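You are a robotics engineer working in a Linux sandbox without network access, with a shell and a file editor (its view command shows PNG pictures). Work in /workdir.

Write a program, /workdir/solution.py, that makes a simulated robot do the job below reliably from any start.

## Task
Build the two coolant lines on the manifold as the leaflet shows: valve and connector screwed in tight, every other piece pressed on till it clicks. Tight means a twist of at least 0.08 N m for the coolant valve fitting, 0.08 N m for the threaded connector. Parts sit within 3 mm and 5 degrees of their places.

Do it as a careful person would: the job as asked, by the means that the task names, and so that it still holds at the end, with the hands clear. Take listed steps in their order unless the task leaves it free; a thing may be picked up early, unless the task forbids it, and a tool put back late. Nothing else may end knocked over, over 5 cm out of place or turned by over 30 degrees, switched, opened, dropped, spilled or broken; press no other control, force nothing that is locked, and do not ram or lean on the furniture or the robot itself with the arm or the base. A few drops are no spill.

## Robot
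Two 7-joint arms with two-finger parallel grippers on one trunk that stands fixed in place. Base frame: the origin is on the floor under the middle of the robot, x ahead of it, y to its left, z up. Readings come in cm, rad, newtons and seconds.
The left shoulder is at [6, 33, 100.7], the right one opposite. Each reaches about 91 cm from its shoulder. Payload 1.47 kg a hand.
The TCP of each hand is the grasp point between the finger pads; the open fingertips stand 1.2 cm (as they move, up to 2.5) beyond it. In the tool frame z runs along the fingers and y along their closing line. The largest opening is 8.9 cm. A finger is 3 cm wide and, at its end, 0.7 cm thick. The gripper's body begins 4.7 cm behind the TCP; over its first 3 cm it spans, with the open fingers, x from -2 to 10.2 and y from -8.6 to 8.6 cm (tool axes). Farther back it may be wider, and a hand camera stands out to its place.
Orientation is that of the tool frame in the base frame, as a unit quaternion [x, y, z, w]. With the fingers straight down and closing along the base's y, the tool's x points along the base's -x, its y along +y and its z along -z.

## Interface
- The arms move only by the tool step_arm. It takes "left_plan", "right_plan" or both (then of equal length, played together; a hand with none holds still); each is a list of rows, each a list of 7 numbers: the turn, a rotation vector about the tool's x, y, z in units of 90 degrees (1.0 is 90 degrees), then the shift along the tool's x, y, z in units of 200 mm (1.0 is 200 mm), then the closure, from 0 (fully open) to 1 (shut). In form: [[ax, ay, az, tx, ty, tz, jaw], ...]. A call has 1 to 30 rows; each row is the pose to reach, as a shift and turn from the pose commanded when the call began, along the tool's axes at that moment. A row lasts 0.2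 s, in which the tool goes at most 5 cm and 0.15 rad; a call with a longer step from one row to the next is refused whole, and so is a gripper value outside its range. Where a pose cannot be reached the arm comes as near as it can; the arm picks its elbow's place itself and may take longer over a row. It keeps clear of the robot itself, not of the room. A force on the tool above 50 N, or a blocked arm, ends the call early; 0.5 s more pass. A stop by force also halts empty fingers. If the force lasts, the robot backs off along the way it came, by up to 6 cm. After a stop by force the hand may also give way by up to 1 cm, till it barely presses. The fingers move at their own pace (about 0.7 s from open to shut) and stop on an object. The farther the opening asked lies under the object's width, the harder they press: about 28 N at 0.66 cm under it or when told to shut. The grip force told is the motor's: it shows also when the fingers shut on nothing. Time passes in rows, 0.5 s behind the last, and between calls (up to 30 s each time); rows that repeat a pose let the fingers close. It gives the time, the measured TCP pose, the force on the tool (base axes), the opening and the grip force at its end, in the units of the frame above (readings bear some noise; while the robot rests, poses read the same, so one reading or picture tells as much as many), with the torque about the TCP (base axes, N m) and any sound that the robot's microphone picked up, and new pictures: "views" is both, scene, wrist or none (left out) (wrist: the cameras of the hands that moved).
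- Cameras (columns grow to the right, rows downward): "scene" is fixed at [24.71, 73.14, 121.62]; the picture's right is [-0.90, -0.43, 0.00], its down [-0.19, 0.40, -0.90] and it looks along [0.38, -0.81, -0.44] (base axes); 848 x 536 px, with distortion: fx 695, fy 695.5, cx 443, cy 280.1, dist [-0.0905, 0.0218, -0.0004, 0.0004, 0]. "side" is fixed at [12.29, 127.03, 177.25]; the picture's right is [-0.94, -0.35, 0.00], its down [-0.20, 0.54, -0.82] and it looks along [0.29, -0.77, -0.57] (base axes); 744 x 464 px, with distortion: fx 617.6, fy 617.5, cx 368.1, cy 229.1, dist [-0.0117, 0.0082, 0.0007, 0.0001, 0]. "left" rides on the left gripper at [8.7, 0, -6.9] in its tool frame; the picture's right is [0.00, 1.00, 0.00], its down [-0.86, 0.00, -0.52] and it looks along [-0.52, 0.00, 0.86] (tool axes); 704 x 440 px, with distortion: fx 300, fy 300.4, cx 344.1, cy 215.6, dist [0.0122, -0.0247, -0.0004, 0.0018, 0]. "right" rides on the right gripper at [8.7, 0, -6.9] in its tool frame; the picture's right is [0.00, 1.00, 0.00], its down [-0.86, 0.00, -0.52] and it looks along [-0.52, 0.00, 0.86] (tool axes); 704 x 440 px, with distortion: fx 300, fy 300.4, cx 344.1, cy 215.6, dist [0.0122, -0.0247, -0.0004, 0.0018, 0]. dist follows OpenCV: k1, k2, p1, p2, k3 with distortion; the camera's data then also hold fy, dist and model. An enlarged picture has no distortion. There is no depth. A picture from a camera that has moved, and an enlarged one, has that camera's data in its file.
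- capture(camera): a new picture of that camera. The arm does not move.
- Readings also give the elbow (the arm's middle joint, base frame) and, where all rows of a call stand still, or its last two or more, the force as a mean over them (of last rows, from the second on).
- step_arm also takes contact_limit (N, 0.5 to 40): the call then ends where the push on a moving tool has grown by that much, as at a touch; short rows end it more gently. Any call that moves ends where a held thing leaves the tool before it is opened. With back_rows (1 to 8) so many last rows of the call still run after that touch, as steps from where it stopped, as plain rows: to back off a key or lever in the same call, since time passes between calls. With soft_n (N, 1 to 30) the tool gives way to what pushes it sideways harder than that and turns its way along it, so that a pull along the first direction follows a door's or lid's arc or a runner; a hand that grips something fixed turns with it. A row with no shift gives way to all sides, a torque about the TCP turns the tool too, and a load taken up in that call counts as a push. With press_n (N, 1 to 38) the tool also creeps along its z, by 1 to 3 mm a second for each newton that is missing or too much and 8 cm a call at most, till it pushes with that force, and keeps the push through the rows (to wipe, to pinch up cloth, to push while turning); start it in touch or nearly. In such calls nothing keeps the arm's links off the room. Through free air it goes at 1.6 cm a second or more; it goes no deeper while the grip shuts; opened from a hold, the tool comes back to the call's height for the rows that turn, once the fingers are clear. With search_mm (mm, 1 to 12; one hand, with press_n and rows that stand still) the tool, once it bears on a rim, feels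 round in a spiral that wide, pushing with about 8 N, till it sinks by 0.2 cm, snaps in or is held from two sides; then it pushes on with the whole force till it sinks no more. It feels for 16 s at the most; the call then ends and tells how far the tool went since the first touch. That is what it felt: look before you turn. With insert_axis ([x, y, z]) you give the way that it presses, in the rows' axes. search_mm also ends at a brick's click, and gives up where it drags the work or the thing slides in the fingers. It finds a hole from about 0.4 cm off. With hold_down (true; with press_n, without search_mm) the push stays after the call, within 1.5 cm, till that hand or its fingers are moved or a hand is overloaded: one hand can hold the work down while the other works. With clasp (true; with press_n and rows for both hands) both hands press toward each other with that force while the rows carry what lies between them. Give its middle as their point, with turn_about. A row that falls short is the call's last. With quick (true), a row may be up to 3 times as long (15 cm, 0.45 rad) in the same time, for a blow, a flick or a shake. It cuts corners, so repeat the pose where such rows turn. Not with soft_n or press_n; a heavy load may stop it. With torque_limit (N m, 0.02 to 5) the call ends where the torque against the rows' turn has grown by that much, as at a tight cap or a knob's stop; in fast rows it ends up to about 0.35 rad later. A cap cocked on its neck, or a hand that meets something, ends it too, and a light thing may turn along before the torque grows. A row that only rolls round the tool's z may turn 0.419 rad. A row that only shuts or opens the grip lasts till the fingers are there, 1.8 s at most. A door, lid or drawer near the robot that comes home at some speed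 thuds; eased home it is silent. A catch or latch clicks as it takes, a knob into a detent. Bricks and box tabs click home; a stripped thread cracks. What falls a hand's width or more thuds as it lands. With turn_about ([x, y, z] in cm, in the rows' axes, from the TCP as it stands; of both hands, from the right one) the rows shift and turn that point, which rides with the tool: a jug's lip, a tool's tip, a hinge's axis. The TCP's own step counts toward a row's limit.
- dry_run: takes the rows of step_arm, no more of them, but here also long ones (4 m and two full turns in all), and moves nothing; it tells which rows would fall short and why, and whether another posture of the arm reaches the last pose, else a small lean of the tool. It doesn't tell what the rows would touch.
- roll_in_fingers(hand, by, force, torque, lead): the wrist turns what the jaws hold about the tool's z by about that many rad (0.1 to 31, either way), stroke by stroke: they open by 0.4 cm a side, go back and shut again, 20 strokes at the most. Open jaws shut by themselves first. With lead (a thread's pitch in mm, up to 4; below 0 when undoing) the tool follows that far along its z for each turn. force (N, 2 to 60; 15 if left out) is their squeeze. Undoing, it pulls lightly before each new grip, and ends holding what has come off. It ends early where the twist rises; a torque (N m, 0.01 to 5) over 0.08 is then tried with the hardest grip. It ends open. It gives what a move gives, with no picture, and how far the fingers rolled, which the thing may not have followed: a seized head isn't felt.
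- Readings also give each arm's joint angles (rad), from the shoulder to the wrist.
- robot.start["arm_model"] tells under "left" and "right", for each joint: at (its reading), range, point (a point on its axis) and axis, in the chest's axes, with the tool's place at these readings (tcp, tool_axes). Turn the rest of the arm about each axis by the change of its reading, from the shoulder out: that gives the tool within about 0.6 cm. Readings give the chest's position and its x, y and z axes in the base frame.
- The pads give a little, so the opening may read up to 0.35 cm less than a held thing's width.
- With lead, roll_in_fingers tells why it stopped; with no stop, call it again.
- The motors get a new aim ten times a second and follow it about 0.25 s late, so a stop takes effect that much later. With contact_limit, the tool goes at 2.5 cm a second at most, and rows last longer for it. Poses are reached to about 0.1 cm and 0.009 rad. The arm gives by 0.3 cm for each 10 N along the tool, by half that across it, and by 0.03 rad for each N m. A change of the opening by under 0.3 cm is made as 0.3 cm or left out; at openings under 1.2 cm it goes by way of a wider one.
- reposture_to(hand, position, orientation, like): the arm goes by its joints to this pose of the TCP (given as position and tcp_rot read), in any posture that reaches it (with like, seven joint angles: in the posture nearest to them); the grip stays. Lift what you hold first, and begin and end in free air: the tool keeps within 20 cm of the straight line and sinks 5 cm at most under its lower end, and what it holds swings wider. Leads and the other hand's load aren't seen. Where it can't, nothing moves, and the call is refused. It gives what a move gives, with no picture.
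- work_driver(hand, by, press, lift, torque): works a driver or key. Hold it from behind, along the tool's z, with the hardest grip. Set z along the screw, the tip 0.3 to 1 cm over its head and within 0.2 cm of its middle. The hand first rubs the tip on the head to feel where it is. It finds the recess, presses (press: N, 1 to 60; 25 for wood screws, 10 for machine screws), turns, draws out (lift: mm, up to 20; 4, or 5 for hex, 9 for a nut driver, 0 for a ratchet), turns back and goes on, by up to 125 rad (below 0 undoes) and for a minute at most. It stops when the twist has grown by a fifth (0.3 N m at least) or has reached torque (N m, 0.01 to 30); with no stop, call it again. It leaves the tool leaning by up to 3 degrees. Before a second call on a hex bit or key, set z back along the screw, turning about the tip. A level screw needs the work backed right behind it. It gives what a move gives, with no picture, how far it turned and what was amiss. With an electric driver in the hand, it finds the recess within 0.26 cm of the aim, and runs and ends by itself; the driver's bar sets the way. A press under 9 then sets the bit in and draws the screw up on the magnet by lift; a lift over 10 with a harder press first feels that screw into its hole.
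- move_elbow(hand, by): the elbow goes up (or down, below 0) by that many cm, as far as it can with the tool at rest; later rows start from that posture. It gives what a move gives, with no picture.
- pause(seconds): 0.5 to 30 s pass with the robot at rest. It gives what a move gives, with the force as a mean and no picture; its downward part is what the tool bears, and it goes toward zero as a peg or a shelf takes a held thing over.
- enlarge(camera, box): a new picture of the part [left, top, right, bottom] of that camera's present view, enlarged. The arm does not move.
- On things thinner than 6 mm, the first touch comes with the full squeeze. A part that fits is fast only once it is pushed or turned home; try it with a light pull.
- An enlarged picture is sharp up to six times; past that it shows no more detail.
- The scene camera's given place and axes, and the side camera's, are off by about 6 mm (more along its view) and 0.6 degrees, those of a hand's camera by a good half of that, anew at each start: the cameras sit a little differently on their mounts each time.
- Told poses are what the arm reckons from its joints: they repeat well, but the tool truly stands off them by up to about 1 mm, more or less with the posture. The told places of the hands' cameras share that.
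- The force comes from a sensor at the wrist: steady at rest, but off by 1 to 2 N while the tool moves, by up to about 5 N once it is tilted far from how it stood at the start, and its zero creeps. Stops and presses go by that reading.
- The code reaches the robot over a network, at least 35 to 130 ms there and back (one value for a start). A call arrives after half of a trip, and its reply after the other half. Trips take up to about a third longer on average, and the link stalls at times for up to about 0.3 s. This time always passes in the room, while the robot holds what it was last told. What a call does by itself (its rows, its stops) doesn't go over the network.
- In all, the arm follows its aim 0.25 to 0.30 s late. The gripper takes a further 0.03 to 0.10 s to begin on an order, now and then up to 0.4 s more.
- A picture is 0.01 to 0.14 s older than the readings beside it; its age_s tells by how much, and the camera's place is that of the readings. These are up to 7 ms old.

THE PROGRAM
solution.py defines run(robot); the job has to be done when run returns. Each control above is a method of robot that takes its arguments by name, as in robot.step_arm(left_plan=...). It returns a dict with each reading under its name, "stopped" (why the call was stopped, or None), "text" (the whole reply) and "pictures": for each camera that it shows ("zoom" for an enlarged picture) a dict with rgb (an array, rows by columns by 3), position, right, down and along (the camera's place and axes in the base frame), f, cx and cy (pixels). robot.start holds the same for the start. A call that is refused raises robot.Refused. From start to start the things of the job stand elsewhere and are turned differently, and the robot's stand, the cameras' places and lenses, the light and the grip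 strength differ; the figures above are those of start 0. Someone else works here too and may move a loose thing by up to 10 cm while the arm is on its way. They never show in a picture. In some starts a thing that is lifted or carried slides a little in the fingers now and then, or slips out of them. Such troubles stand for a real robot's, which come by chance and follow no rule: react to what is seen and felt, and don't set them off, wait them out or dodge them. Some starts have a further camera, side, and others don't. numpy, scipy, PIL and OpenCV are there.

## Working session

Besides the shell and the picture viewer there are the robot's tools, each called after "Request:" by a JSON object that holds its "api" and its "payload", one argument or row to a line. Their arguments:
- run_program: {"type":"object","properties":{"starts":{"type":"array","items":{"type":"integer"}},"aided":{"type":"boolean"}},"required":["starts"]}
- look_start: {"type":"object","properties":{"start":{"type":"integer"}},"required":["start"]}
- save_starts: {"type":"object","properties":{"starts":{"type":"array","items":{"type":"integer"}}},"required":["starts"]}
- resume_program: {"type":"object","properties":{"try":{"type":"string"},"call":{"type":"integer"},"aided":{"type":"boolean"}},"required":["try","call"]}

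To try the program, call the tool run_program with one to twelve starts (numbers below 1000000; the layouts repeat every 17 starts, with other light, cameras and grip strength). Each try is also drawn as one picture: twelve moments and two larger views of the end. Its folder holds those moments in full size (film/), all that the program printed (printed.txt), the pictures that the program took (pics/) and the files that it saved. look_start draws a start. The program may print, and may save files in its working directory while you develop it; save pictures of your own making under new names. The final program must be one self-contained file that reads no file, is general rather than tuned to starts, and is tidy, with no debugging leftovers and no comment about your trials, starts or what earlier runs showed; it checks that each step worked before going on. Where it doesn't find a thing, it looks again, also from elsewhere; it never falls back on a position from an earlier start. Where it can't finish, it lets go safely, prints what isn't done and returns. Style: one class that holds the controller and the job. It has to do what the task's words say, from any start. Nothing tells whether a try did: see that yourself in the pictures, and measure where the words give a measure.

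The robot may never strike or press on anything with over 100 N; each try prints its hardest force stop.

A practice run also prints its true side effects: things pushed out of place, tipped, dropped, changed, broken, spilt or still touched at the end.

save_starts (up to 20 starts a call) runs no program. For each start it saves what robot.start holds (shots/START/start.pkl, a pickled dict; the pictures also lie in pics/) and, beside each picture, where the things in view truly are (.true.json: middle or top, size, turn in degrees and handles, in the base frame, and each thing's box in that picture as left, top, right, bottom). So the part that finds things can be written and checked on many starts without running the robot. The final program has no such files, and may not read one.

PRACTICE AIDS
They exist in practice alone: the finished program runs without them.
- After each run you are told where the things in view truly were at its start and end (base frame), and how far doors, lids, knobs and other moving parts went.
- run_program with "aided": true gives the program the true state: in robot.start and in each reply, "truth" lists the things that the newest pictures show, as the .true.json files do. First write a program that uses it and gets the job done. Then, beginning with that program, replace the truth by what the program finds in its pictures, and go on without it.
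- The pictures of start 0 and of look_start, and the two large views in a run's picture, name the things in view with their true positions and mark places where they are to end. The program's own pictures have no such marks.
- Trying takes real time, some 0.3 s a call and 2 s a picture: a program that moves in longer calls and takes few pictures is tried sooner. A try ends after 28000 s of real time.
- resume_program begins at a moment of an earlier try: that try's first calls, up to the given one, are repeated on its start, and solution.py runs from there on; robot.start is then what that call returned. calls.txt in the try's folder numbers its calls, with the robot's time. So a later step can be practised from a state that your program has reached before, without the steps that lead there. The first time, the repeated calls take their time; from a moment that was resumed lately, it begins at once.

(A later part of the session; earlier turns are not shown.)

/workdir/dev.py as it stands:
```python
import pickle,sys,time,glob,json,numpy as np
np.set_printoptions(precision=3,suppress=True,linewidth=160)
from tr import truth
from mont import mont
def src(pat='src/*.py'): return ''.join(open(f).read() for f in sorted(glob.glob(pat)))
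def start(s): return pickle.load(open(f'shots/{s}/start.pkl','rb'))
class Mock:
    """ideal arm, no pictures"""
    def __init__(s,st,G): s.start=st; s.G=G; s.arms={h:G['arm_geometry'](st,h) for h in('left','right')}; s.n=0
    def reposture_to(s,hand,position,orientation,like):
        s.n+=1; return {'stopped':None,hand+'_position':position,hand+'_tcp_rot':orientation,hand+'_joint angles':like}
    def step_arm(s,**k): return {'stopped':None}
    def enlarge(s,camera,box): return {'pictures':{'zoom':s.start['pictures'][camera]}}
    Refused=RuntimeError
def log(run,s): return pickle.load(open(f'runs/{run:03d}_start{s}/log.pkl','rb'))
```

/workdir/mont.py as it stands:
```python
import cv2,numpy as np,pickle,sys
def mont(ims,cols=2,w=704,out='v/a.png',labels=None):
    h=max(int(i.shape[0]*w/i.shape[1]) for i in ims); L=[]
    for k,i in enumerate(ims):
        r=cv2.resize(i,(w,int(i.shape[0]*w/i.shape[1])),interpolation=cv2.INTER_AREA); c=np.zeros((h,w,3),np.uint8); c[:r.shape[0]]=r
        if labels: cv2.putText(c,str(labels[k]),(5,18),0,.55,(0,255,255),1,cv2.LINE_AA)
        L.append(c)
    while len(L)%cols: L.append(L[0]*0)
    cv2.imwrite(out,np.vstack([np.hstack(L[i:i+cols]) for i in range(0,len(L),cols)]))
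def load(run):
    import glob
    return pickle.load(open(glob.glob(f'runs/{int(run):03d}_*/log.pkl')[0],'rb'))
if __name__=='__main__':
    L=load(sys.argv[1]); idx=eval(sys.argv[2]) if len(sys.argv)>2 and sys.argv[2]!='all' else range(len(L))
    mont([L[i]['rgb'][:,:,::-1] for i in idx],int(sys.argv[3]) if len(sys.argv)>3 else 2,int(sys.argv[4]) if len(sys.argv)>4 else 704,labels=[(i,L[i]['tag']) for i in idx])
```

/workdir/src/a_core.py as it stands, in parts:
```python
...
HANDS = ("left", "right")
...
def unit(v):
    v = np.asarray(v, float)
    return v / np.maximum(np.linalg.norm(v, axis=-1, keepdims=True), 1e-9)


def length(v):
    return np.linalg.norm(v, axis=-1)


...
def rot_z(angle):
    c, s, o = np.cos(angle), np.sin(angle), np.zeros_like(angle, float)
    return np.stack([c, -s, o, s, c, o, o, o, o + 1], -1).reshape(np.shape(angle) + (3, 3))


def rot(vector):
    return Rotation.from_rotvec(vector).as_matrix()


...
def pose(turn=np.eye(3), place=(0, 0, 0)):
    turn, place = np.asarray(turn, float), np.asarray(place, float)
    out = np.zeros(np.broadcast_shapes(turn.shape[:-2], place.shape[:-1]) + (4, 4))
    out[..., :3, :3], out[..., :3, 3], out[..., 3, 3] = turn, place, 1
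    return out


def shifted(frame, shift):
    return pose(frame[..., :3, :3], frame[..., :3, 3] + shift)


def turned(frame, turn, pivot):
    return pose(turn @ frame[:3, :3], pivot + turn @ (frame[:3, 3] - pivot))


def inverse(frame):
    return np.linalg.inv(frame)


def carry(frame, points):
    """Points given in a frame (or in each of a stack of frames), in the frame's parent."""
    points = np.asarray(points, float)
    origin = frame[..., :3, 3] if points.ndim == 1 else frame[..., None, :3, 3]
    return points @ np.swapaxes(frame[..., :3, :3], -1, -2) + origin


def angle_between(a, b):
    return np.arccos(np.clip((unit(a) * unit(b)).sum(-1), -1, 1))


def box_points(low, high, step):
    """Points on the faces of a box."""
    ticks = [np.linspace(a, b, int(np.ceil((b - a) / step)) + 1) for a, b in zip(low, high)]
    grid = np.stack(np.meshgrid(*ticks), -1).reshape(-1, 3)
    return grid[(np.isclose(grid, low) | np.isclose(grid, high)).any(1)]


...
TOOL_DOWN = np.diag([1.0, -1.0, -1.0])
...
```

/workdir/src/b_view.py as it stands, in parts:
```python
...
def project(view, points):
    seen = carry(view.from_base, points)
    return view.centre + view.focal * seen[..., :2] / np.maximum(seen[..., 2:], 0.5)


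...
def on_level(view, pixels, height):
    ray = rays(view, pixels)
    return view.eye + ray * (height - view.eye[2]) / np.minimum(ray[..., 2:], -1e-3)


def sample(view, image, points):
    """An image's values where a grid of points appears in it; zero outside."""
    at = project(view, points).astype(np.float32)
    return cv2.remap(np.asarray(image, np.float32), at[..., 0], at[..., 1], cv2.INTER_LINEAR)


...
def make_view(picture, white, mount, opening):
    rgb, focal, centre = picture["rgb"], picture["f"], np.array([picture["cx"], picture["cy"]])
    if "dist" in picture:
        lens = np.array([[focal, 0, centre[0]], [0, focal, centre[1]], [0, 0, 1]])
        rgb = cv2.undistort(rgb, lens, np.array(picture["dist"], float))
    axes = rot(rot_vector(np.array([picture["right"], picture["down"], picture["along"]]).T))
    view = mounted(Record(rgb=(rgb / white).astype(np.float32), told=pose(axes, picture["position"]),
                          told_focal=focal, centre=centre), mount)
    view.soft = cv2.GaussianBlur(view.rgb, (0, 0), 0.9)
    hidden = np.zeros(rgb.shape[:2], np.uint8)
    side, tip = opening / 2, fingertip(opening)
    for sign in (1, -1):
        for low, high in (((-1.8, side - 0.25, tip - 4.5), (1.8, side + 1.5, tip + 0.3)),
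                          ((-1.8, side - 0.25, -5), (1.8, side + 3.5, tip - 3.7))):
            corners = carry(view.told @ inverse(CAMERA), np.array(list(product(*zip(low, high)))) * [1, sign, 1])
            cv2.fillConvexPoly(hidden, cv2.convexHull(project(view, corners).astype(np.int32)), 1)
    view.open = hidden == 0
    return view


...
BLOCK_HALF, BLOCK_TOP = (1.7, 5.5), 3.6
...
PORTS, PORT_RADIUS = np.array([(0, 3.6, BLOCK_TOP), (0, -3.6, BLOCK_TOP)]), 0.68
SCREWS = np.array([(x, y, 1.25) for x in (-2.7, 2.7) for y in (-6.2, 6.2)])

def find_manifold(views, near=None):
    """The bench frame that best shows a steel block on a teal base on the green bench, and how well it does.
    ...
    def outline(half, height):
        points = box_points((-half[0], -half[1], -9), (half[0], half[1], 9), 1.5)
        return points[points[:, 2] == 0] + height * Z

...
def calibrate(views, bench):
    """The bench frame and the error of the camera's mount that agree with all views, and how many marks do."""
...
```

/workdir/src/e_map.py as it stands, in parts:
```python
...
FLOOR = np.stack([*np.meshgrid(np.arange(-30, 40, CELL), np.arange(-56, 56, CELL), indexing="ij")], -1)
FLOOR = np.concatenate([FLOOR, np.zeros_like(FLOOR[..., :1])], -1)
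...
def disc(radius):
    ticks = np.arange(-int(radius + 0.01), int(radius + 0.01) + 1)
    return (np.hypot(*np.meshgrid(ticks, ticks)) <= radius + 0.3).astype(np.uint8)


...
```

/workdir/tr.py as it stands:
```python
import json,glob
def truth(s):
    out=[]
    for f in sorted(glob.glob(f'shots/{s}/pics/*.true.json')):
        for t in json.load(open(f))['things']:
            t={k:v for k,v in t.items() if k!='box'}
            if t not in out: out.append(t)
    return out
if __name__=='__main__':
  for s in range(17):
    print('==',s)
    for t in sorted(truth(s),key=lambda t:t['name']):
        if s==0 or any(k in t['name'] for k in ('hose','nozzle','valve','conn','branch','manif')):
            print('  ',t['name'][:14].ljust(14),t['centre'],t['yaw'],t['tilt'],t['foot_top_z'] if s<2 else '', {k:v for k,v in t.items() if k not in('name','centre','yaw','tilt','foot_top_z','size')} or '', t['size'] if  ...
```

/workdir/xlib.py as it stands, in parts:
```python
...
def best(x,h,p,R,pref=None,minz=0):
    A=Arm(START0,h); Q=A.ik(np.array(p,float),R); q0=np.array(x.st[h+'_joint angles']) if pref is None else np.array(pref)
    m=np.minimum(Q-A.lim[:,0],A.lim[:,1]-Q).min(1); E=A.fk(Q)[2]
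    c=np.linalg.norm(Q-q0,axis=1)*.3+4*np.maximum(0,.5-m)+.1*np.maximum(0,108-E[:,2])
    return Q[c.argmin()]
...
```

```bash
cd /workdir && sed -i 's/for y in (-6.2, 6.2)/for y in (-6.1, 6.1)/' src/b_view.py && cat > src/d_fit.py <<'E'
# ---------------------------------------------------------------- fitting parts to their outlines

def paint(view, colour):
    """Where a view shows orange or blue plastic, and points along that area's outline."""
    if colour not in view.paints:
        r, g, b = np.moveaxis(view.soft, -1, 0)
        if colour == "orange":
            strength, pure = r - 1.15 * g, (g < 0.6 * r) & (b < 0.5 * r) & (r > 45)
        else:
            strength, pure = b - 1.15 * r, (r < 0.52 * b) & (g > 0.47 * b) & (g < 0.75 * b) & (b > 55)
        near = disc(3)
        level = cv2.GaussianBlur(cv2.dilate(strength, near) + cv2.erode(strength, near), (0, 0), 1.5) / 2
        pure = cv2.morphologyEx(pure.astype(np.uint8), cv2.MORPH_OPEN, disc(1))
        mask = (cv2.erode(pure, disc(2)) > 0) | (cv2.dilate(pure, disc(2)) > 0) & (strength > level)
        mask = cv2.GaussianBlur(mask.astype(np.float32), (0, 0), 1.0)
        loops = cv2.findContours((mask > 0.5).astype(np.uint8), cv2.RETR_LIST, cv2.CHAIN_APPROX_NONE)[0]
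        loops = [loop[:, 0] for loop in loops if len(loop) > 30] + [np.zeros((0, 2), int)]
        stride = max(1, int(view.focal / 250))
        steps = np.concatenate([length(np.roll(loop, -stride, 0) - loop)[::stride] for loop in loops])
        x, y = np.concatenate([loop[::stride] for loop in loops]).T
        slope = np.stack(np.gradient(mask)[::-1], -1)[y, x]
        normals = -unit(slope)
        pixels = np.stack([x, y], -1) + normals * ((mask[y, x] - 0.5) / np.maximum(length(slope), 0.2))[:, None]
        whole = cv2.erode(view.open.astype(np.uint8), disc(3), borderValue=0)[y, x] > 0
        view.paints[colour] = Record(mask=mask, pixels=pixels[whole], normals=normals[whole], steps=steps[whole])
    return view.paints[colour]


def hulls(shape, flat):
    """For each convex piece of a shape, the indices of the projected points on its outline."""
    flat = flat.astype(np.float32)
    return [cv2.convexHull(flat[low:high], returnPoints=False)[:, 0] + low for low, high in shape.pieces]


def silhouette(shape, flat, size):
    image = np.zeros(size, np.uint8)
    for hull in hulls(shape, flat):
        cv2.fillConvexPoly(image, np.round(flat[hull] * 16).astype(np.int32), 1, shift=4)
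    return image


def gaps(shape, frame, view, pixels):
    """How far pixels lie outside a posed shape's outline, in cm; with the outline's points and normals there."""
    points = carry(frame, shape.points)
    flat = project(view, points)
    loops = hulls(shape, flat)
    first, second = np.concatenate(loops), np.concatenate([np.append(loop[1:], loop[0]) for loop in loops])
    sizes = [len(loop) for loop in loops]
    edges = flat[second] - flat[first]
    normals = unit(edges[:, ::-1] * [1, -1])
    beyond = pixels @ normals.T - (flat[first] * normals).sum(1)
    piece = np.maximum.reduceat(beyond, np.cumsum([0] + sizes[:-1]), axis=1).argmin(1)
    edge = np.where(np.repeat(np.arange(len(sizes)), sizes) == piece[:, None], beyond, -np.inf).argmax(1)
    share = np.clip(((pixels - flat[first[edge]]) * edges[edge]).sum(1) / ((edges[edge] ** 2).sum(1) + 1e-9), 0, 1)
    spots = points[first[edge]] + share[:, None] * (points[second[edge]] - points[first[edge]])
    scale = carry(view.from_base, spots)[:, 2] / view.focal
    return Record(gap=beyond[np.arange(len(edge)), edge] * scale, spots=spots, normals=normals[edge], scale=scale)


def evidence(shape, frame, views, others=(), reach=1.0):
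    """The outline points of each view that lie near a posed shape and that other parts do not account for."""
    found = []
    middle = carry(frame, shape.middle)
    for view in views:
        seen, depth = paint(view, shape.colour), carry(view.from_base, middle)[2]
        near = np.flatnonzero(length(seen.pixels - project(view, middle)) * depth < 1.3 * (shape.radius + reach) * view.focal)
        if len(near):
            near = near[gaps(shape, frame, view, seen.pixels[near]).gap < reach]
        for other in others:
            if len(near) and length(other.frame[:3, 3] - middle) < 14:
                near = near[gaps(other.shape, other.frame, view, seen.pixels[near]).gap > 0.1]
        if len(near) > 10:
            thin = len(near) // 160 + 1
            near = near[::thin]
            found.append(Record(view=view, pixels=seen.pixels[near], normals=seen.normals[near],
                                steps=seen.steps[near] * thin))
    return found


def fit(shape, frame, found, spreads=(0.5, 0.4, 0.3, 0.2, 0.15, 0.1, 0.07, 0.07), hold=None):
    """Moves a shape onto outline points. Hold gives rows that a step from the first pose should keep at zero."""
    moved = np.zeros(6)
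    for spread in spreads:
        middle = carry(frame, shape.middle)
        left, right = np.diag([0.05] * 3 + [0.15] * 3), np.zeros(6)
        if hold is not None:
            left, right = left + hold.T @ hold, -hold.T @ hold @ moved
        for seen in found:
            view, at = seen.view, gaps(shape, frame, seen.view, seen.pixels)
            tilt = (at.normals * (seen.pixels - view.centre)).sum(1, keepdims=True) / view.focal
            push = np.hstack([at.normals, -tilt]) @ view.from_base[:3, :3]
            rows = np.hstack([push, np.cross(at.spots - middle, push)])
            weight = (seen.steps * at.scale * np.maximum(0, (at.normals * seen.normals).sum(1)) ** 2
                      / (1 + (at.gap / spread) ** 2) ** 2 * 0.1 / (0.05 + at.scale))
            left, right = left + rows.T @ (rows * weight[:, None]), right + rows.T @ (weight * at.gap)
        step = np.linalg.solve(left, right)
        step /= max(1, length(step[:3]) / 0.7, length(step[3:]) / 0.3)
        frame, moved = shifted(turned(frame, rot(step[3:]), middle), step[:3]), moved + step
    return frame


def agreement(shape, frame, found):
    """The share of a posed shape's outline that the views confirm, less the outline that they show inside it."""
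    shares = []
    for seen in found:
        view, at = seen.view, gaps(shape, frame, seen.view, seen.pixels)
        flat = project(view, carry(frame, shape.points))
        zoom = 60 / np.ptp(flat, axis=0).max()
        image = silhouette(shape, (flat - flat.min(0)) * zoom + 2, (65, 65))
        loop = max(cv2.findContours(image, cv2.RETR_EXTERNAL, cv2.CHAIN_APPROX_NONE)[0], key=len)[:, 0]
        visible = cv2.remap(view.open.astype(np.float32), *((loop - 2) / zoom + flat.min(0)).T[:, None].astype(np.float32), 0).mean()
        slack = 0.045 + 0.35 * at.scale
        along = np.exp(-(at.gap / slack) ** 2 / 2) * ((at.normals * seen.normals).sum(1) > 0.6)
        inside = np.clip(-at.gap / slack / 2 - 1, 0, 1)
        if visible > 0.6:
            shares.append(seen.steps @ (along - 0.4 * inside) * zoom / cv2.arcLength(loop, True) / visible)
    return float(np.mean(sorted(shares)[-3:])) if shares else 0.0


E
cat > src/c_parts.py <<'E'
# ---------------------------------------------------------------- the parts

def lathe(profile, sides=28, at=0.0):
    angles = np.arange(sides) * 2 * np.pi / sides
    return np.array([(at + r * np.cos(a), r * np.sin(a), z) for z, r in profile for a in angles])


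def ball(top, at=0.0):
    return lathe([(top - P['cap'] + P['rb'] * np.sin(a), P['rb'] * np.cos(a))
                  for a in np.linspace(-0.95, np.arcsin(min(1, P['cap'] / P['rb'])), 8)], 20, at)


def tube(begin, end, radius):
    angles = np.linspace(-1.2, 1.2, 5)
    knob = lathe([(radius * np.sin(a), radius * np.cos(a)) for a in angles], 12)[:, [0, 2, 1]]
    return np.vstack([knob + (begin[0], 0, begin[1]), knob + (end[0], 0, end[1])])


def make_shape(name, colour, pieces, **traits):
    points = np.vstack(pieces)
    ends = np.cumsum([len(piece) for piece in pieces])
    middle = points[:, 2].max() / 2 * Z
    return Record(name=name, colour=colour, points=points, pieces=list(zip([0, *ends], ends)), middle=middle,
                  radius=length(points - middle).max(), height=points[:, 2].max(), **traits)

P=dict(cap=.6,rb=.75,r0=1.,z1=.9,r1=1.,z2=1.6,r2=.5,pitch=1.7,bt=2.6,tr=.625,h0=.9,h1=2.15,hr=1.1,ct=3.6,cn=.5,
       vr=1.1,v0=2.2,v1=3.6,v2=4.2,vr2=.55,vt=5.4,n1=.8,nr1=.95,nr2=.35,nt=3.2,f1=.9,fr=.8,fw=1.7,fz=3.6,ft=.25,fs=1.0,fq=.95,
       b1=.9,b2=1.6,br2=.6,tu=.55,t0=1.75,t1=2.5,bx=2.,bto=4.5,v0r=.9,v0z=2.4,fc=3.4)
def shapes():
    p=Record(**P)
    bead=lambda z:lathe([(z,p.r0),(z+p.z1,p.r1),(z+p.z2,p.r2)])
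    hose=lambda n:[bead(i*p.pitch) for i in range(n)]+[ball(i*p.pitch+p.bt) for i in range(n)]
    foot=[lathe([(0,p.tr),(p.h0,p.tr)]),lathe([(p.h0,p.hr),(p.h1,p.hr)],6)]
    mouth=np.vstack([lathe([(p.fz,p.ft)],12,s*(p.fw-p.ft)) for s in(1,-1)])
    return dict(short=make_shape('short','blue',hose(2)),long=make_shape('long','blue',hose(4)),
     conn=make_shape('conn','orange',foot+[lathe([(p.h1,p.cn),(p.h1+.5,p.cn)]),ball(p.ct)]),
     valve=make_shape('valve','orange',foot+[lathe([(p.h1,p.v0r),(p.v0z,p.vr),(p.v1,p.vr),(p.v2,p.vr2)]),ball(p.vt)]),
     round=make_shape('round','orange',[lathe([(0,p.r0),(p.n1,p.nr1),(p.nt,p.nr2)])]),
     flat=make_shape('flat','orange',[lathe([(0,p.fs),(p.f1,p.fq)]),np.vstack([lathe([(p.f1,p.fr)]),mouth])]),
     branch=make_shape('branch','orange',[lathe([(0,p.r0),(p.b1,p.r1),(p.b2,p.br2)])]+[x for s in(1,-1) for x in(tube((0,p.t0),(s*(p.bx-.1),p.t1),p.tu),tube((s*p.bx,p.t1+.15),(s*p.bx,3.3),p.tu),ball(p.bto,s*p.bx))]))
SHAPES=shapes()

E
sed -i 's/told_focal=focal, centre=centre), mount)/told_focal=focal, centre=centre, paints={}), mount)/' src/b_view.py
cat > t5.py <<'E'
from dev import *
from mont import load
exec(src())
D=log(20,0); V=[make_view(p,D['white']['left'],np.zeros(7),p['w']) for p in D['log'] if p['hand']=='left' and p['tag']=='cal']
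B,m,k=calibrate(V,find_manifold(V,D['bench'])[0]); print(m)
L=load(4); T={t['name']+str(t['centre'][0]):t for t in truth(0)}
names=dict(valve='coolant valve fitting52.1',flat='flat nozzle54.9',round='round nozzle60.0',branch='two-way branch63.4',long='long hose piece74.7',conn='threaded connector61.8',short='short hose piece60.2')
def draw(v,shape,F,k=1):
    im=np.clip(v.rgb*1.2,0,255).astype(np.uint8)[:,:,::-1].copy(); fl=project(v,carry(F,shape.points))
    for c in cv2.findContours(silhouette(shape,fl,im.shape[:2]),cv2.RETR_LIST,1)[0]: cv2.polylines(im,[c],True,(255,255,255),1)
    for x,y in paint(v,shape.colour).pixels: im[int(round(y)),int(round(x))]=(0,255,0)
    c=fl.mean(0).astype(int); x=np.clip(c[0]-221,0,704-442); return im[:,x:x+442]
ims=[];J=[]
for p in L[:7]:
    n=p['tag'][1]; v=make_view(p,D['white']['left'],m,8.9); sh=SHAPES[n]; t=T[names[n]]; best=None
    VV=[v]+[make_view(q,D['white']['left'],m,8.9) for q in D['log'] if q['hand']=='left' and q['tag']!='survey']
    for yaw in np.radians(np.arange(0,360,15)):
        R=rot_z(yaw)@rot([np.pi/2,0,0]); F=pose(R,np.array(t['centre'])-R@sh.middle)
        E=evidence(sh,F,[v]); F=fit(sh,F,E,hold=np.array([[0,0,3.,0,0,0]])); a=agreement(sh,F,E)
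        if best is None or a>best[0]: best=a,F
    F=best[1]
    for it in range(2): E=evidence(sh,F,VV,reach=.4); F=fit(sh,F,E,(.2,.15,.1,.1,.07,.07,.05))
    print(n,round(best[0],2),round(agreement(sh,F,E),2),len(E),carry(F,sh.middle),t['centre'],np.degrees(np.arccos(F[2,2])).round(1),t['tilt']); ims.append(draw(v,sh,F)); J.append((n,F,VV))
mont(ims,4,442); pickle.dump(J,open('/tmp/J.pkl','wb'))
E
python3 t5.py
```

```text
[ 0.003 -0.002  0.008 -0.059 -0.205  0.151 -0.003]
valve 0.75 0.73 7 [52.505 17.291 73.211] [52.1, 17.0, 72.9] 88.4 90
flat 0.53 0.56 11 [54.909 10.856 72.882] [54.9, 10.9, 72.8] 103.7 105
round 0.82 0.87 11 [60.021 14.808 72.855] [60.0, 14.8, 72.8] 106.2 106
branch 0.51 0.58 6 [63.443 23.086 74.023] [63.4, 23.3, 73.9] 92.4 95
long 0.74 0.71 11 [74.664 11.783 73.105] [74.7, 11.9, 73.0] 90.1 90
conn 0.8 0.74 10 [61.792 -3.174 73.089] [61.8, -3.1, 73.0] 88.2 90
short 0.85 0.68 6 [60.103 -6.953 73.164] [60.2, -6.9, 73.0] 88.8 91
```

View /workdir/v/a.png

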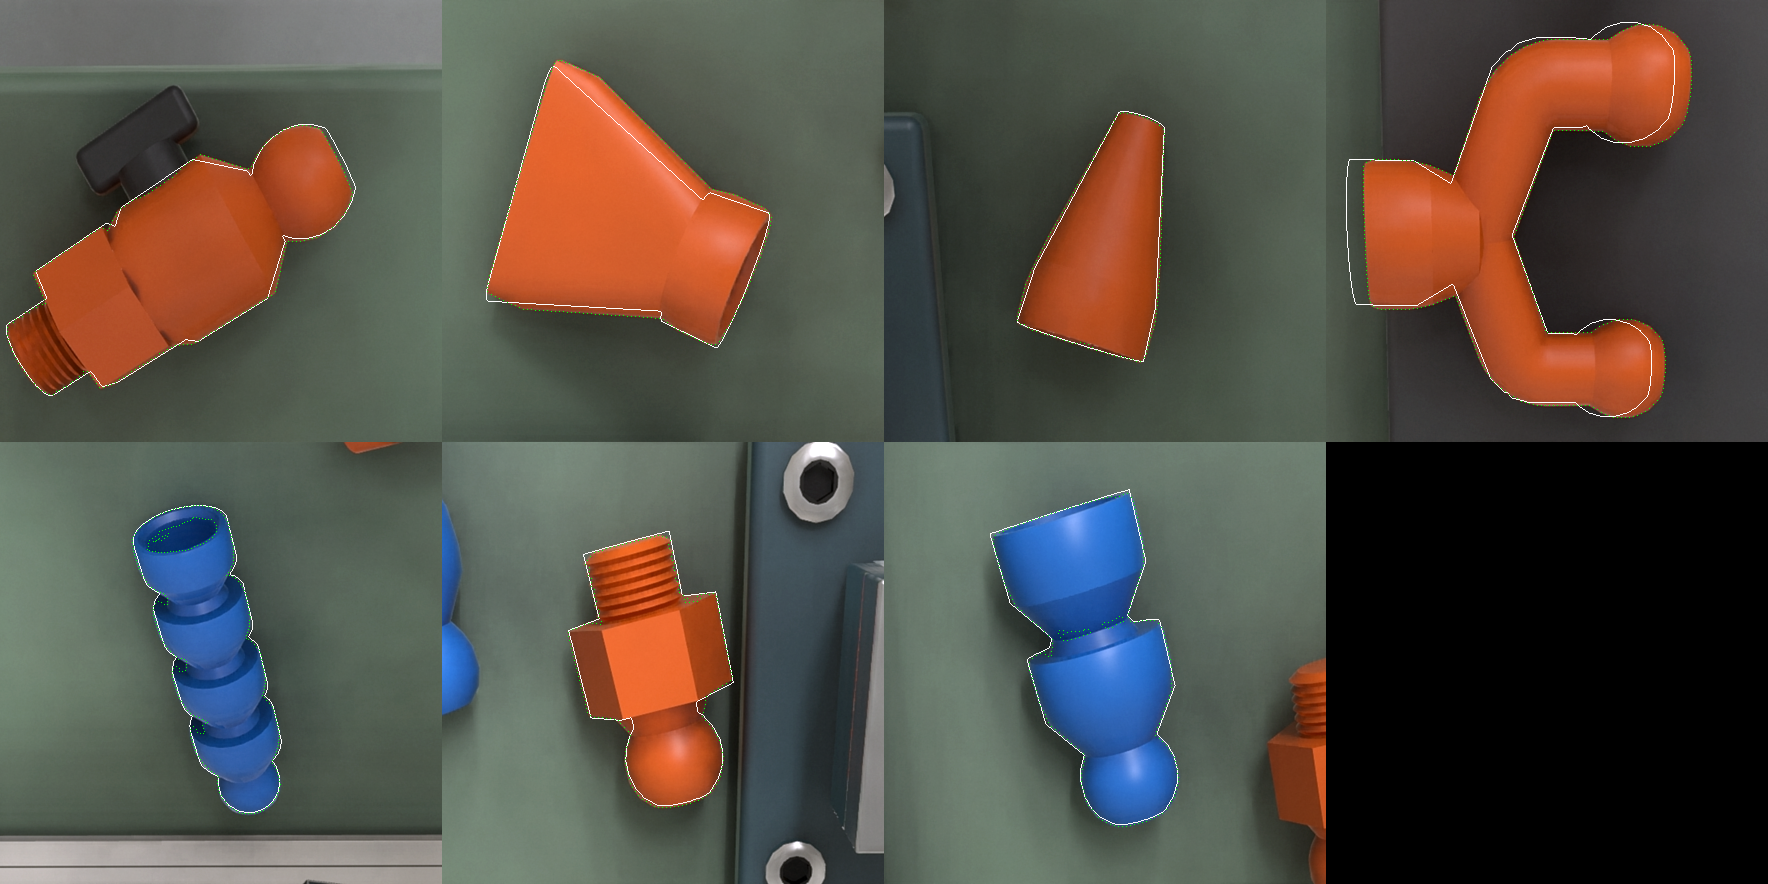

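```bash
cd /workdir && python3 - <<'E'
s=open('src/c_parts.py').read()
s=s.replace("mouth=np.vstack([lathe([(p.fz,p.ft)],12,s*(p.fw-p.ft)) for s in(1,-1)])","mouth=np.vstack([lathe([(p.fc,p.ft2),(p.fz,p.ft)],12,s*(p.fw-p.ft)) for s in(1,-1)])")
s=s.replace("fc=3.4)","fc=3.1,ft2=.3,t2=2.65)").replace("p.t1+.15","p.t2").replace("t0=1.75,t1=2.5","t0=1.55,t1=2.3").replace("t2=2.65","t2=2.45").replace("b1=.9,b2=1.6","b1=.9,b2=1.5")
open('src/c_parts.py','w').write(s)
s=open('src/d_fit.py').read()
s=s.replace("(r < 0.52 * b) & (g > 0.47 * b) & (g < 0.75 * b) & (b > 55)","(r < 0.52 * b) & (g < 0.75 * b) & (b > 25)").replace("& (r > 45)","& (r > 30)")
open('src/d_fit.py','w').write(s)
E
python3 t5.py; cat > t6.py <<'E'
from dev import *
exec(src())
J=pickle.load(open('/tmp/J.pkl','rb')); keys=[k for k in P]; P0=dict(P)
for it in range(5):
    S=shapes(); rows=[];res=[]
    for j,(n,F,VV) in enumerate(J):
        VV=[v for v in VV if v.focal>500]
        E=evidence(S[n],F,VV,reach=.35); F=fit(S[n],F,E,(.15,.1,.07,.05,.05)); J[j]=(n,F,VV,E)[:3]; rows.append((n,F,E))
    def r(S,dp=None):
        out=[]
        for j,(n,F,E) in enumerate(rows):
            if dp is not None and dp[0]==j: F=shifted(turned(F,rot(dp[1][3:]),F[:3,3]),dp[1][:3])
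            out+= [gaps(S[n],F,e.view,e.pixels).gap for e in E]
        return np.concatenate(out)
    r0=r(S); cols=[]
    for k in keys:
        P[k]+=.01; cols.append((r(shapes())-r0)/.01); P[k]-=.01
    for j in range(len(rows)):
        for d in np.eye(6): cols.append((r(S,(j,d*.003))-r0)/.003)
    A=np.clip(np.array(cols).T,-5,5); w=1/(1+(r0/.07)**2)**2; lam=np.r_[[300. if k in('bt','pitch','ct','vt','nt','fz','bto') else 1. for k in keys],np.ones(6*len(rows))*.1]
    x0=np.r_[[P[k]-P0[k] for k in keys],np.zeros(6*len(rows))]
    d=-np.linalg.solve(A.T@(A*w[:,None])+np.diag(lam),A.T@(w*r0)+lam*x0)
    for k,v in zip(keys,d): P[k]+=v
    print(np.median(abs(r0)))
print({k:round(float(v),2) for k,v in P.items()})
E
python3 t6.py
```

```text
[ 0.003 -0.002  0.008 -0.059 -0.205  0.151 -0.003]
valve 0.75 0.73 7 [52.505 17.291 73.209] [52.1, 17.0, 72.9] 88.3 90
flat 0.68 0.72 11 [54.853 10.877 72.86 ] [54.9, 10.9, 72.8] 104.5 105
round 0.82 0.87 11 [60.022 14.809 72.854] [60.0, 14.8, 72.8] 106.2 106
branch 0.84 0.87 6 [63.447 23.276 73.992] [63.4, 23.3, 73.9] 93.9 95
long 0.89 0.82 11 [74.667 11.784 73.099] [74.7, 11.9, 73.0] 90.1 90
conn 0.8 0.74 10 [61.792 -3.174 73.091] [61.8, -3.1, 73.0] 88.2 90
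short 0.88 0.75 6 [60.107 -6.952 73.17 ] [60.2, -6.9, 73.0] 89.4 91
0.021206129042193884
0.014859820063534424
0.014358673510824984
0.014306679641156048
0.01423318927607144
{'cap': 0.6, 'rb': 0.75, 'r0': 0.99, 'z1': 0.82, 'r1': 0.98, 'z2': 1.58, 'r2': 0.46, 'pitch': 1.7, 'bt': 2.6, 'tr': 0.61, 'h0': 0.88, 'h1': 2.09, 'hr': 1.1, 'ct': 3.6, 'cn': 0.59, 'vr': 1.09, 'v0': 2.2, 'v1': 3.67, 'v2': 4.24, 'vr2': 0.59, 'vt': 5.4, 'n1': 0.8, 'nr1': 0.99, 'nr2': 0.36, 'nt': 3.2, 'f1': 0.86, 'fr': 0.93, 'fw': 1.69, 'fz': 3.6, 'ft': 0.26, 'fs': 1.03, 'fq': 0.98, 'b1': 0.91, 'b2': 1.51, 'br2': 0.62, 'tu': 0.56, 't0': 1.54, 't1': 2.28, 'bx': 1.97, 'bto': 4.5, 'v0r': 0.92, 'v0z': 2.38, 'fc': 3.08, 'ft2': 0.3, 't2': 2.47}
```

```bash
cd /workdir && cat > src/c_parts.py <<'E'
# ---------------------------------------------------------------- the parts

def lathe(profile, sides=28, at=0.0):
    angles = np.arange(sides) * 2 * np.pi / sides
    return np.array([(at + r * np.cos(a), r * np.sin(a), z) for z, r in profile for a in angles])


def ball(top, at=0.0):
    return lathe([(top - 0.6 + 0.75 * np.sin(a), 0.75 * np.cos(a)) for a in np.linspace(-0.927, 0.927, 9)], 20, at)


def tube(begin, end):
    knob = lathe([(0.56 * np.sin(a), 0.56 * np.cos(a)) for a in np.linspace(-1.2, 1.2, 5)], 12)[:, [0, 2, 1]]
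    return np.vstack([knob + (begin[0], 0, begin[1]), knob + (end[0], 0, end[1])])


def hose(beads):
    return [piece + 1.7 * i * Z for i in range(beads) for piece in (lathe([(0, 1), (0.82, 1), (1.58, 0.46)]), ball(2.6))]


def make_shape(name, colour, pieces, waist, lie=90, wide=False, extra=np.zeros((0, 3))):
    """A part as convex pieces. The waist is the stretch of its length at which it is widest, where pads hold it."""
    points = np.vstack(pieces)
    ends, height = np.cumsum([len(piece) for piece in pieces]), points[:, 2].max()
    return Record(name=name, colour=colour, points=points, pieces=list(zip([0, *ends], ends)), height=height,
                  middle=height / 2 * Z, radius=length(points - height / 2 * Z).max(), waist=waist, wide=wide,
                  lie=np.radians(lie), solid=np.vstack([points, extra]))


THREAD = [lathe([(0, 0.61), (0.9, 0.61)]), lathe([(0.9, 1.1), (2.1, 1.1)], 6)]
HANDLE = box_points((-0.35, -2.1, 2.15), (0.35, -1.45, 3.95), 0.35)
MOUTH = [lathe([(3.08, 0.3), (3.6, 0.26)], 12, at) for at in (-1.42, 1.42)]
FORK = [piece for s in (1, -1) for piece in (tube((0, 1.54), (1.88 * s, 2.28)), tube((2 * s, 2.47), (2 * s, 3.3)), ball(4.5, 2 * s))]
VALVE = make_shape("valve", "orange", THREAD + [lathe([(2.1, 0.92), (2.38, 1.1), (3.67, 1.1), (4.24, 0.59)]), ball(5.4)],
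                   (2.4, 3.6), extra=HANDLE)
CONNECTOR = make_shape("connector", "orange", THREAD + [lathe([(2.1, 0.59), (2.6, 0.59)]), ball(3.6)], (0.9, 2.1))
SHORT_HOSE = make_shape("short hose", "blue", hose(2), (0.0, 2.5))
LONG_HOSE = make_shape("long hose", "blue", hose(4), (0.0, 5.9))
BRANCH = make_shape("branch", "orange", [lathe([(0, 1), (0.9, 1), (1.5, 0.62)])] + FORK, (3.8, 4.0), 95, True)
ROUND_NOZZLE = make_shape("round nozzle", "orange", [lathe([(0, 1), (0.8, 1), (3.2, 0.36)])], (0.0, 0.8), 106)
FLAT_NOZZLE = make_shape("flat nozzle", "orange", [lathe([(0, 1.02), (0.86, 0.99)]), np.vstack([lathe([(0.86, 0.93)]), *MOUTH])],
                         (3.1, 3.6), 105, True)


def lying(shape, heading):
    """The turn of a part that lies on its side with its top toward a heading."""
    return rot_z(heading + np.pi / 2) @ rot(shape.lie * X)


E
cat >> src/d_fit.py <<'E'
def turn_to_handle(frame, views):
    """A valve's frame, rolled about its axis to where the views show the black handle."""
    rolls = np.radians(np.arange(0, 360, 3))
    frames = frame @ pose(rot_z(rolls))
    points = carry(frames, HANDLE)
    score = 0
    for view in views:
        dark = np.clip((46 - view.soft.max(-1)) / 14, -1, 1) * (1 - paint(view, "orange").mask) * view.open
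        score = score + sample(view, dark, points).mean(1) * min(1, view.focal / length(view.eye - frame[:3, 3]) / 30)
    near = np.cos(rolls - rolls[score.argmax()]) > 0.8
    weight = near * np.maximum(0, score - score.max() + 0.12 * np.ptp(score) + 1e-6)
    return frame @ pose(rot_z(np.angle(weight @ np.exp(1j * rolls))))


def refine(part, views, others, reach=0.5, hold=None):
    """Fits a part anew to the views, and tells how well they agree with it."""
    for spreads in ((reach, reach / 2, 0.2, 0.15), (0.15, 0.1, 0.07, 0.07, 0.05)):
        found = evidence(part.shape, part.frame, views, others, max(0.4, spreads[0]))
        part.frame = fit(part.shape, part.frame, found, spreads, hold)
    if part.shape is VALVE:
        part.frame = turn_to_handle(part.frame, views)
    return agreement(part.shape, part.frame, found)


def unexplained(view, colour, parts):
    mask = paint(view, colour).mask.copy()
    for part in parts:
        flat = project(view, carry(part.frame, part.shape.points))
        if abs(flat).max() < 5000:
            mask[cv2.dilate(silhouette(part.shape, flat, mask.shape), disc(2)) > 0] = 0
    return mask


def guesses(shapes, view, mask, middle, radius):
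    """Likely poses of shapes within one patch of colour, from sliding their outlines over it."""
    step = 0.15
    sight = unit(middle - view.eye)
    across = unit(np.cross(sight, view.from_base[0, :3]))
    axes = np.array([across, np.cross(sight, across)])
    ticks = step * np.arange(-int((radius + 2) / step), int((radius + 2) / step) + 1)
    plane = middle + np.stack(np.meshgrid(ticks, ticks), -1) @ axes
    patch, out = sample(view, mask, plane), []
    for shape in shapes:
        half, ranked = int(shape.radius / step) + 5, []
        turns = [lying(shape, heading) for heading in np.radians(np.arange(0, 360, 10))]
        turns += [rot_z(heading) @ flip for flip in (np.eye(3), TOOL_DOWN)
                  for heading in np.radians(np.arange(0, 180, 20 if shape.wide else 180))]
        for turn in turns:
            image = silhouette(shape, (shape.points - shape.middle) @ turn.T @ axes.T / step + half, (2 * half + 1,) * 2)
            inner, outer = image - 0.7 * cv2.erode(image, disc(2)), cv2.dilate(image, disc(2)) - image
            match = cv2.filter2D(patch, -1, inner / inner.sum() - outer / outer.sum(), borderType=cv2.BORDER_CONSTANT)
            _, score, _, (column, row) = cv2.minMaxLoc(match)
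            ranked.append((score, turn, plane[row, column]))
        kept = []
        for score, turn, place in sorted(ranked, key=lambda entry: -entry[0]):
            if score > 0.33 and len(kept) < 3 and all(angle_between(turn[:, 2], old[:, 2]) > 0.6 for old in kept):
                kept.append(turn)
                height = middle[2] + abs(turn[2, 2]) * max(0, shape.height / 2 - 1.3)
                out.append(Record(shape=shape, frame=pose(turn, on_level(view, project(view, place), height) - turn @ shape.middle)))
    return out


def find_parts(views, bench, area, wanted, known):
    """Finds the wanted shapes among the orange and blue patches on an area of the bench."""
    wanted, found = list(wanted), []
    level = carry(bench, FLOOR + 1.3 * Z)
    visible = [sample(view, view.open, level) for view in views]
    for colour, _ in product(("orange", "blue"), range(3)):
        shapes = list({shape.name: shape for shape in wanted if shape.colour == colour}.values())
        masks = [unexplained(view, colour, known + found) for view in views] if shapes else []
        painted = sum(sample(view, mask, level) * seen for view, mask, seen in zip(views, masks, visible))
        patches = cv2.morphologyEx((area & (painted > 0.3 * sum(visible) + 0.2)).astype(np.uint8), cv2.MORPH_OPEN, disc(2))
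        count, labels = cv2.connectedComponents(cv2.dilate(patches, disc(2)))
        options = []
        for cells in (labels == label for label in range(1, count)):
            middle = level[cells].mean(0)
            steep = [seen[cells].mean() ** 2 * unit(view.eye - middle)[2] for view, seen in zip(views, visible)]
            best = int(np.argmax(steep))
            options += guesses(shapes, views[best], masks[best], middle, length(level[cells] - middle).max())
        for option in options:
            seen = evidence(option.shape, option.frame, views, known + found)
            option.frame = fit(option.shape, option.frame, seen)
            option.score = agreement(option.shape, option.frame, seen)
        while options:
            options = [option for option in options if option.score > 0.42 and option.shape.name in [s.name for s in wanted]
                       and -0.7 < carry(inverse(bench) @ option.frame, option.shape.points)[:, 2].min() < BLOCK_TOP + 0.6]
            if options:
                best = options.pop(int(np.argmax([(o.score - 0.35) * o.shape.radius ** 0.5 for o in options])))
                best.score = refine(best, views, known + found, 0.3)
                wanted.pop([shape.name for shape in wanted].index(best.shape.name))
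                found.append(best)
            for option in options:
                if length(option.frame[:3, 3] - best.frame[:3, 3]) < 12:
                    option.score = agreement(option.shape, option.frame, evidence(option.shape, option.frame, views, known + found))
    return found


E
cat > t7.py <<'E'
from dev import *
exec(src())
NAMES={'valve':'coolant valve fitting','connector':'threaded connector','short hose':'short hose piece','long hose':'long hose piece','branch':'two-way branch','round nozzle':'round nozzle','flat nozzle':'flat nozzle'}
ALLS=[VALVE,CONNECTOR,SHORT_HOSE,LONG_HOSE,BRANCH,ROUND_NOZZLE,ROUND_NOZZLE,FLAT_NOZZLE]
def cmp(parts,n):
    out=[]
    for p in parts:
        lo,hi=p.shape.solid.min(0),p.shape.solid.max(0); c=carry(p.frame,(lo+hi)/2)
        t=min((t for t in truth(n%17) if t['name']==NAMES[p.shape.name]),key=lambda t:length(c-t['centre']))
        out.append(f"{p.shape.name[:5]} {p.score:.2f} {length(c-t['centre']):.2f} {np.degrees(np.arccos(p.frame[2,2]))-t['tilt']:.0f}")
    return len(parts),' | '.join(out)
if __name__=='__main__':
  for n in (0,6,10,11):
    D=log(20,n); M={}
    for h in HANDS:
        V=[make_view(p,D['white'][h],np.zeros(7),p['w']) for p in D['log'] if p['hand']==h and p['tag']=='cal']
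        if V: B,M[h],k=calibrate(V,find_manifold(V,D['bench'])[0])
    for tag in('survey','half'):
        V=[make_view(p,D['white'][p['hand']],M[p['hand']],p['w']) for p in D['log'] if p['tag']==tag]; t=time.time()
        parts=find_parts(V,B,(FLOOR[...,0]<19)&(FLOOR[...,0]>-14)&(abs(FLOOR[...,1])<40),ALLS,[]); print(n,tag,round(time.time()-t,1),*cmp(parts,n))
E
python3 t7.py
```

```text
0 survey 3.3 8 branc 0.84 0.12 -2 | flat  0.86 0.13 -4 | valve 0.75 0.19 -1 | round 0.90 0.16 0 | round 0.82 0.12 -3 | conne 0.72 0.13 -1 | long  0.74 0.12 -0 | short 0.65 0.20 -1
0 half 4.7 8 branc 0.91 0.12 -1 | flat  0.88 0.12 -3 | round 0.93 0.08 0 | round 0.87 0.13 -0 | conne 0.85 0.15 -1 | valve 0.57 0.16 -1 | long  0.84 0.17 0 | short 0.80 0.23 0
6 survey 3.3 8 branc 0.83 0.09 0 | flat  0.83 0.07 -4 | valve 0.77 0.50 0 | round 0.85 0.04 -2 | round 0.84 0.05 -1 | conne 0.69 0.14 -5 | long  0.69 0.07 -1 | short 0.70 0.06 -0
6 half 5.3 8 branc 0.89 0.10 0 | flat  0.87 0.08 -0 | round 0.94 0.07 -0 | round 0.93 0.04 -0 | valve 0.82 0.40 -0 | conne 0.77 0.12 -2 | long  0.77 0.11 -0 | short 0.83 0.06 -1
10 survey 2.6 8 flat  0.90 0.12 -6 | round 0.87 0.14 -2 | branc 0.74 0.12 -2 | round 0.80 0.10 0 | valve 0.63 0.08 -0 | conne 0.69 0.11 -2 | short 0.68 0.12 -1 | long  0.53 0.12 -2
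10 half 3.5 8 round 0.93 0.16 -1 | flat  0.85 0.13 -1 | round 0.91 0.10 0 | branc 0.76 0.12 0 | valve 0.74 0.11 0 | conne 0.85 0.11 0 | short 0.67 0.10 -1 | long  0.55 0.11 -1
11 survey 2.1 8 round 0.87 0.26 -2 | flat  0.77 0.20 -0 | valve 0.72 0.94 -0 | branc 0.64 0.17 1 | round 0.65 0.17 -4 | conne 0.55 0.16 -0 | short 0.65 0.20 1 | long  0.55 0.18 -1
11 half 3.3 8 flat  0.86 0.17 0 | valve 0.77 1.01 1 | branc 0.76 0.18 2 | round 0.90 0.22 0 | round 0.85 0.29 -2 | conne 0.65 0.19 1 | long  0.79 0.19 1 | short 0.72 0.21 1
```

```bash
cd /workdir && cat > t8.py <<'E'
from t7 import *
def crop(v,p,r=4.5):
    im=np.clip(v.rgb*1.6,0,255).astype(np.uint8)[:,:,::-1].copy(); c=carry(p.frame,p.shape.middle); k=r*v.focal/carry(v.from_base,c)[2]; u=project(v,c); z=150/k
    im=cv2.warpAffine(im,np.array([[z,0,150-z*u[0]],[0,z,150-z*u[1]]]),(300,300),flags=cv2.INTER_CUBIC)
    fl=(project(v,carry(p.frame,p.shape.points))-u)*z+150
    for cc in cv2.findContours(silhouette(p.shape,fl,(300,300)),cv2.RETR_LIST,1)[0]: cv2.polylines(im,[cc],True,(255,255,255),1)
    if p.shape.name=='valve': cv2.polylines(im,[cv2.convexHull(((project(v,carry(p.frame,HANDLE))-u)*z+150).astype(np.int32))],True,(0,255,255),1)
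    return im
def sees(v,p):
    u=project(v,carry(p.frame,p.shape.middle)); return 10<u[0]<694 and 10<u[1]<430
if __name__=='__main__':
  ims=[]
  for n in (0,6,11):
    D=log(20,n); M={}
    for h in HANDS:
        V=[make_view(p,D['white'][h],np.zeros(7),p['w']) for p in D['log'] if p['hand']==h and p['tag']=='cal']
        if V: B,M[h],k=calibrate(V,find_manifold(V,D['bench'])[0])
    V=[make_view(p,D['white'][p['hand']],M[p['hand']],p['w']) for p in D['log'] if p['tag']=='half']
    parts=find_parts(V,B,(FLOOR[...,0]<19)&(FLOOR[...,0]>-14)&(abs(FLOOR[...,1])<40),ALLS,[]); p=[p for p in parts if p.shape is VALVE][0]
    print(-p.frame[:3,1],cmp([p],n))
    c=[crop(v,p) for v in V if sees(v,p)][:5]; ims+=c+[c[0]*0]*(5-len(c))
  mont(ims,5,300)
E
python3 t8.py
```

```text
[-0.595 -0.358 -0.72 ] (1, 'valve 0.57 0.16 -1')
[-0.285 -0.222 -0.932] (1, 'valve 0.82 0.40 -0')
[-0.357 -0.932  0.068] (1, 'valve 0.77 1.01 1')
```

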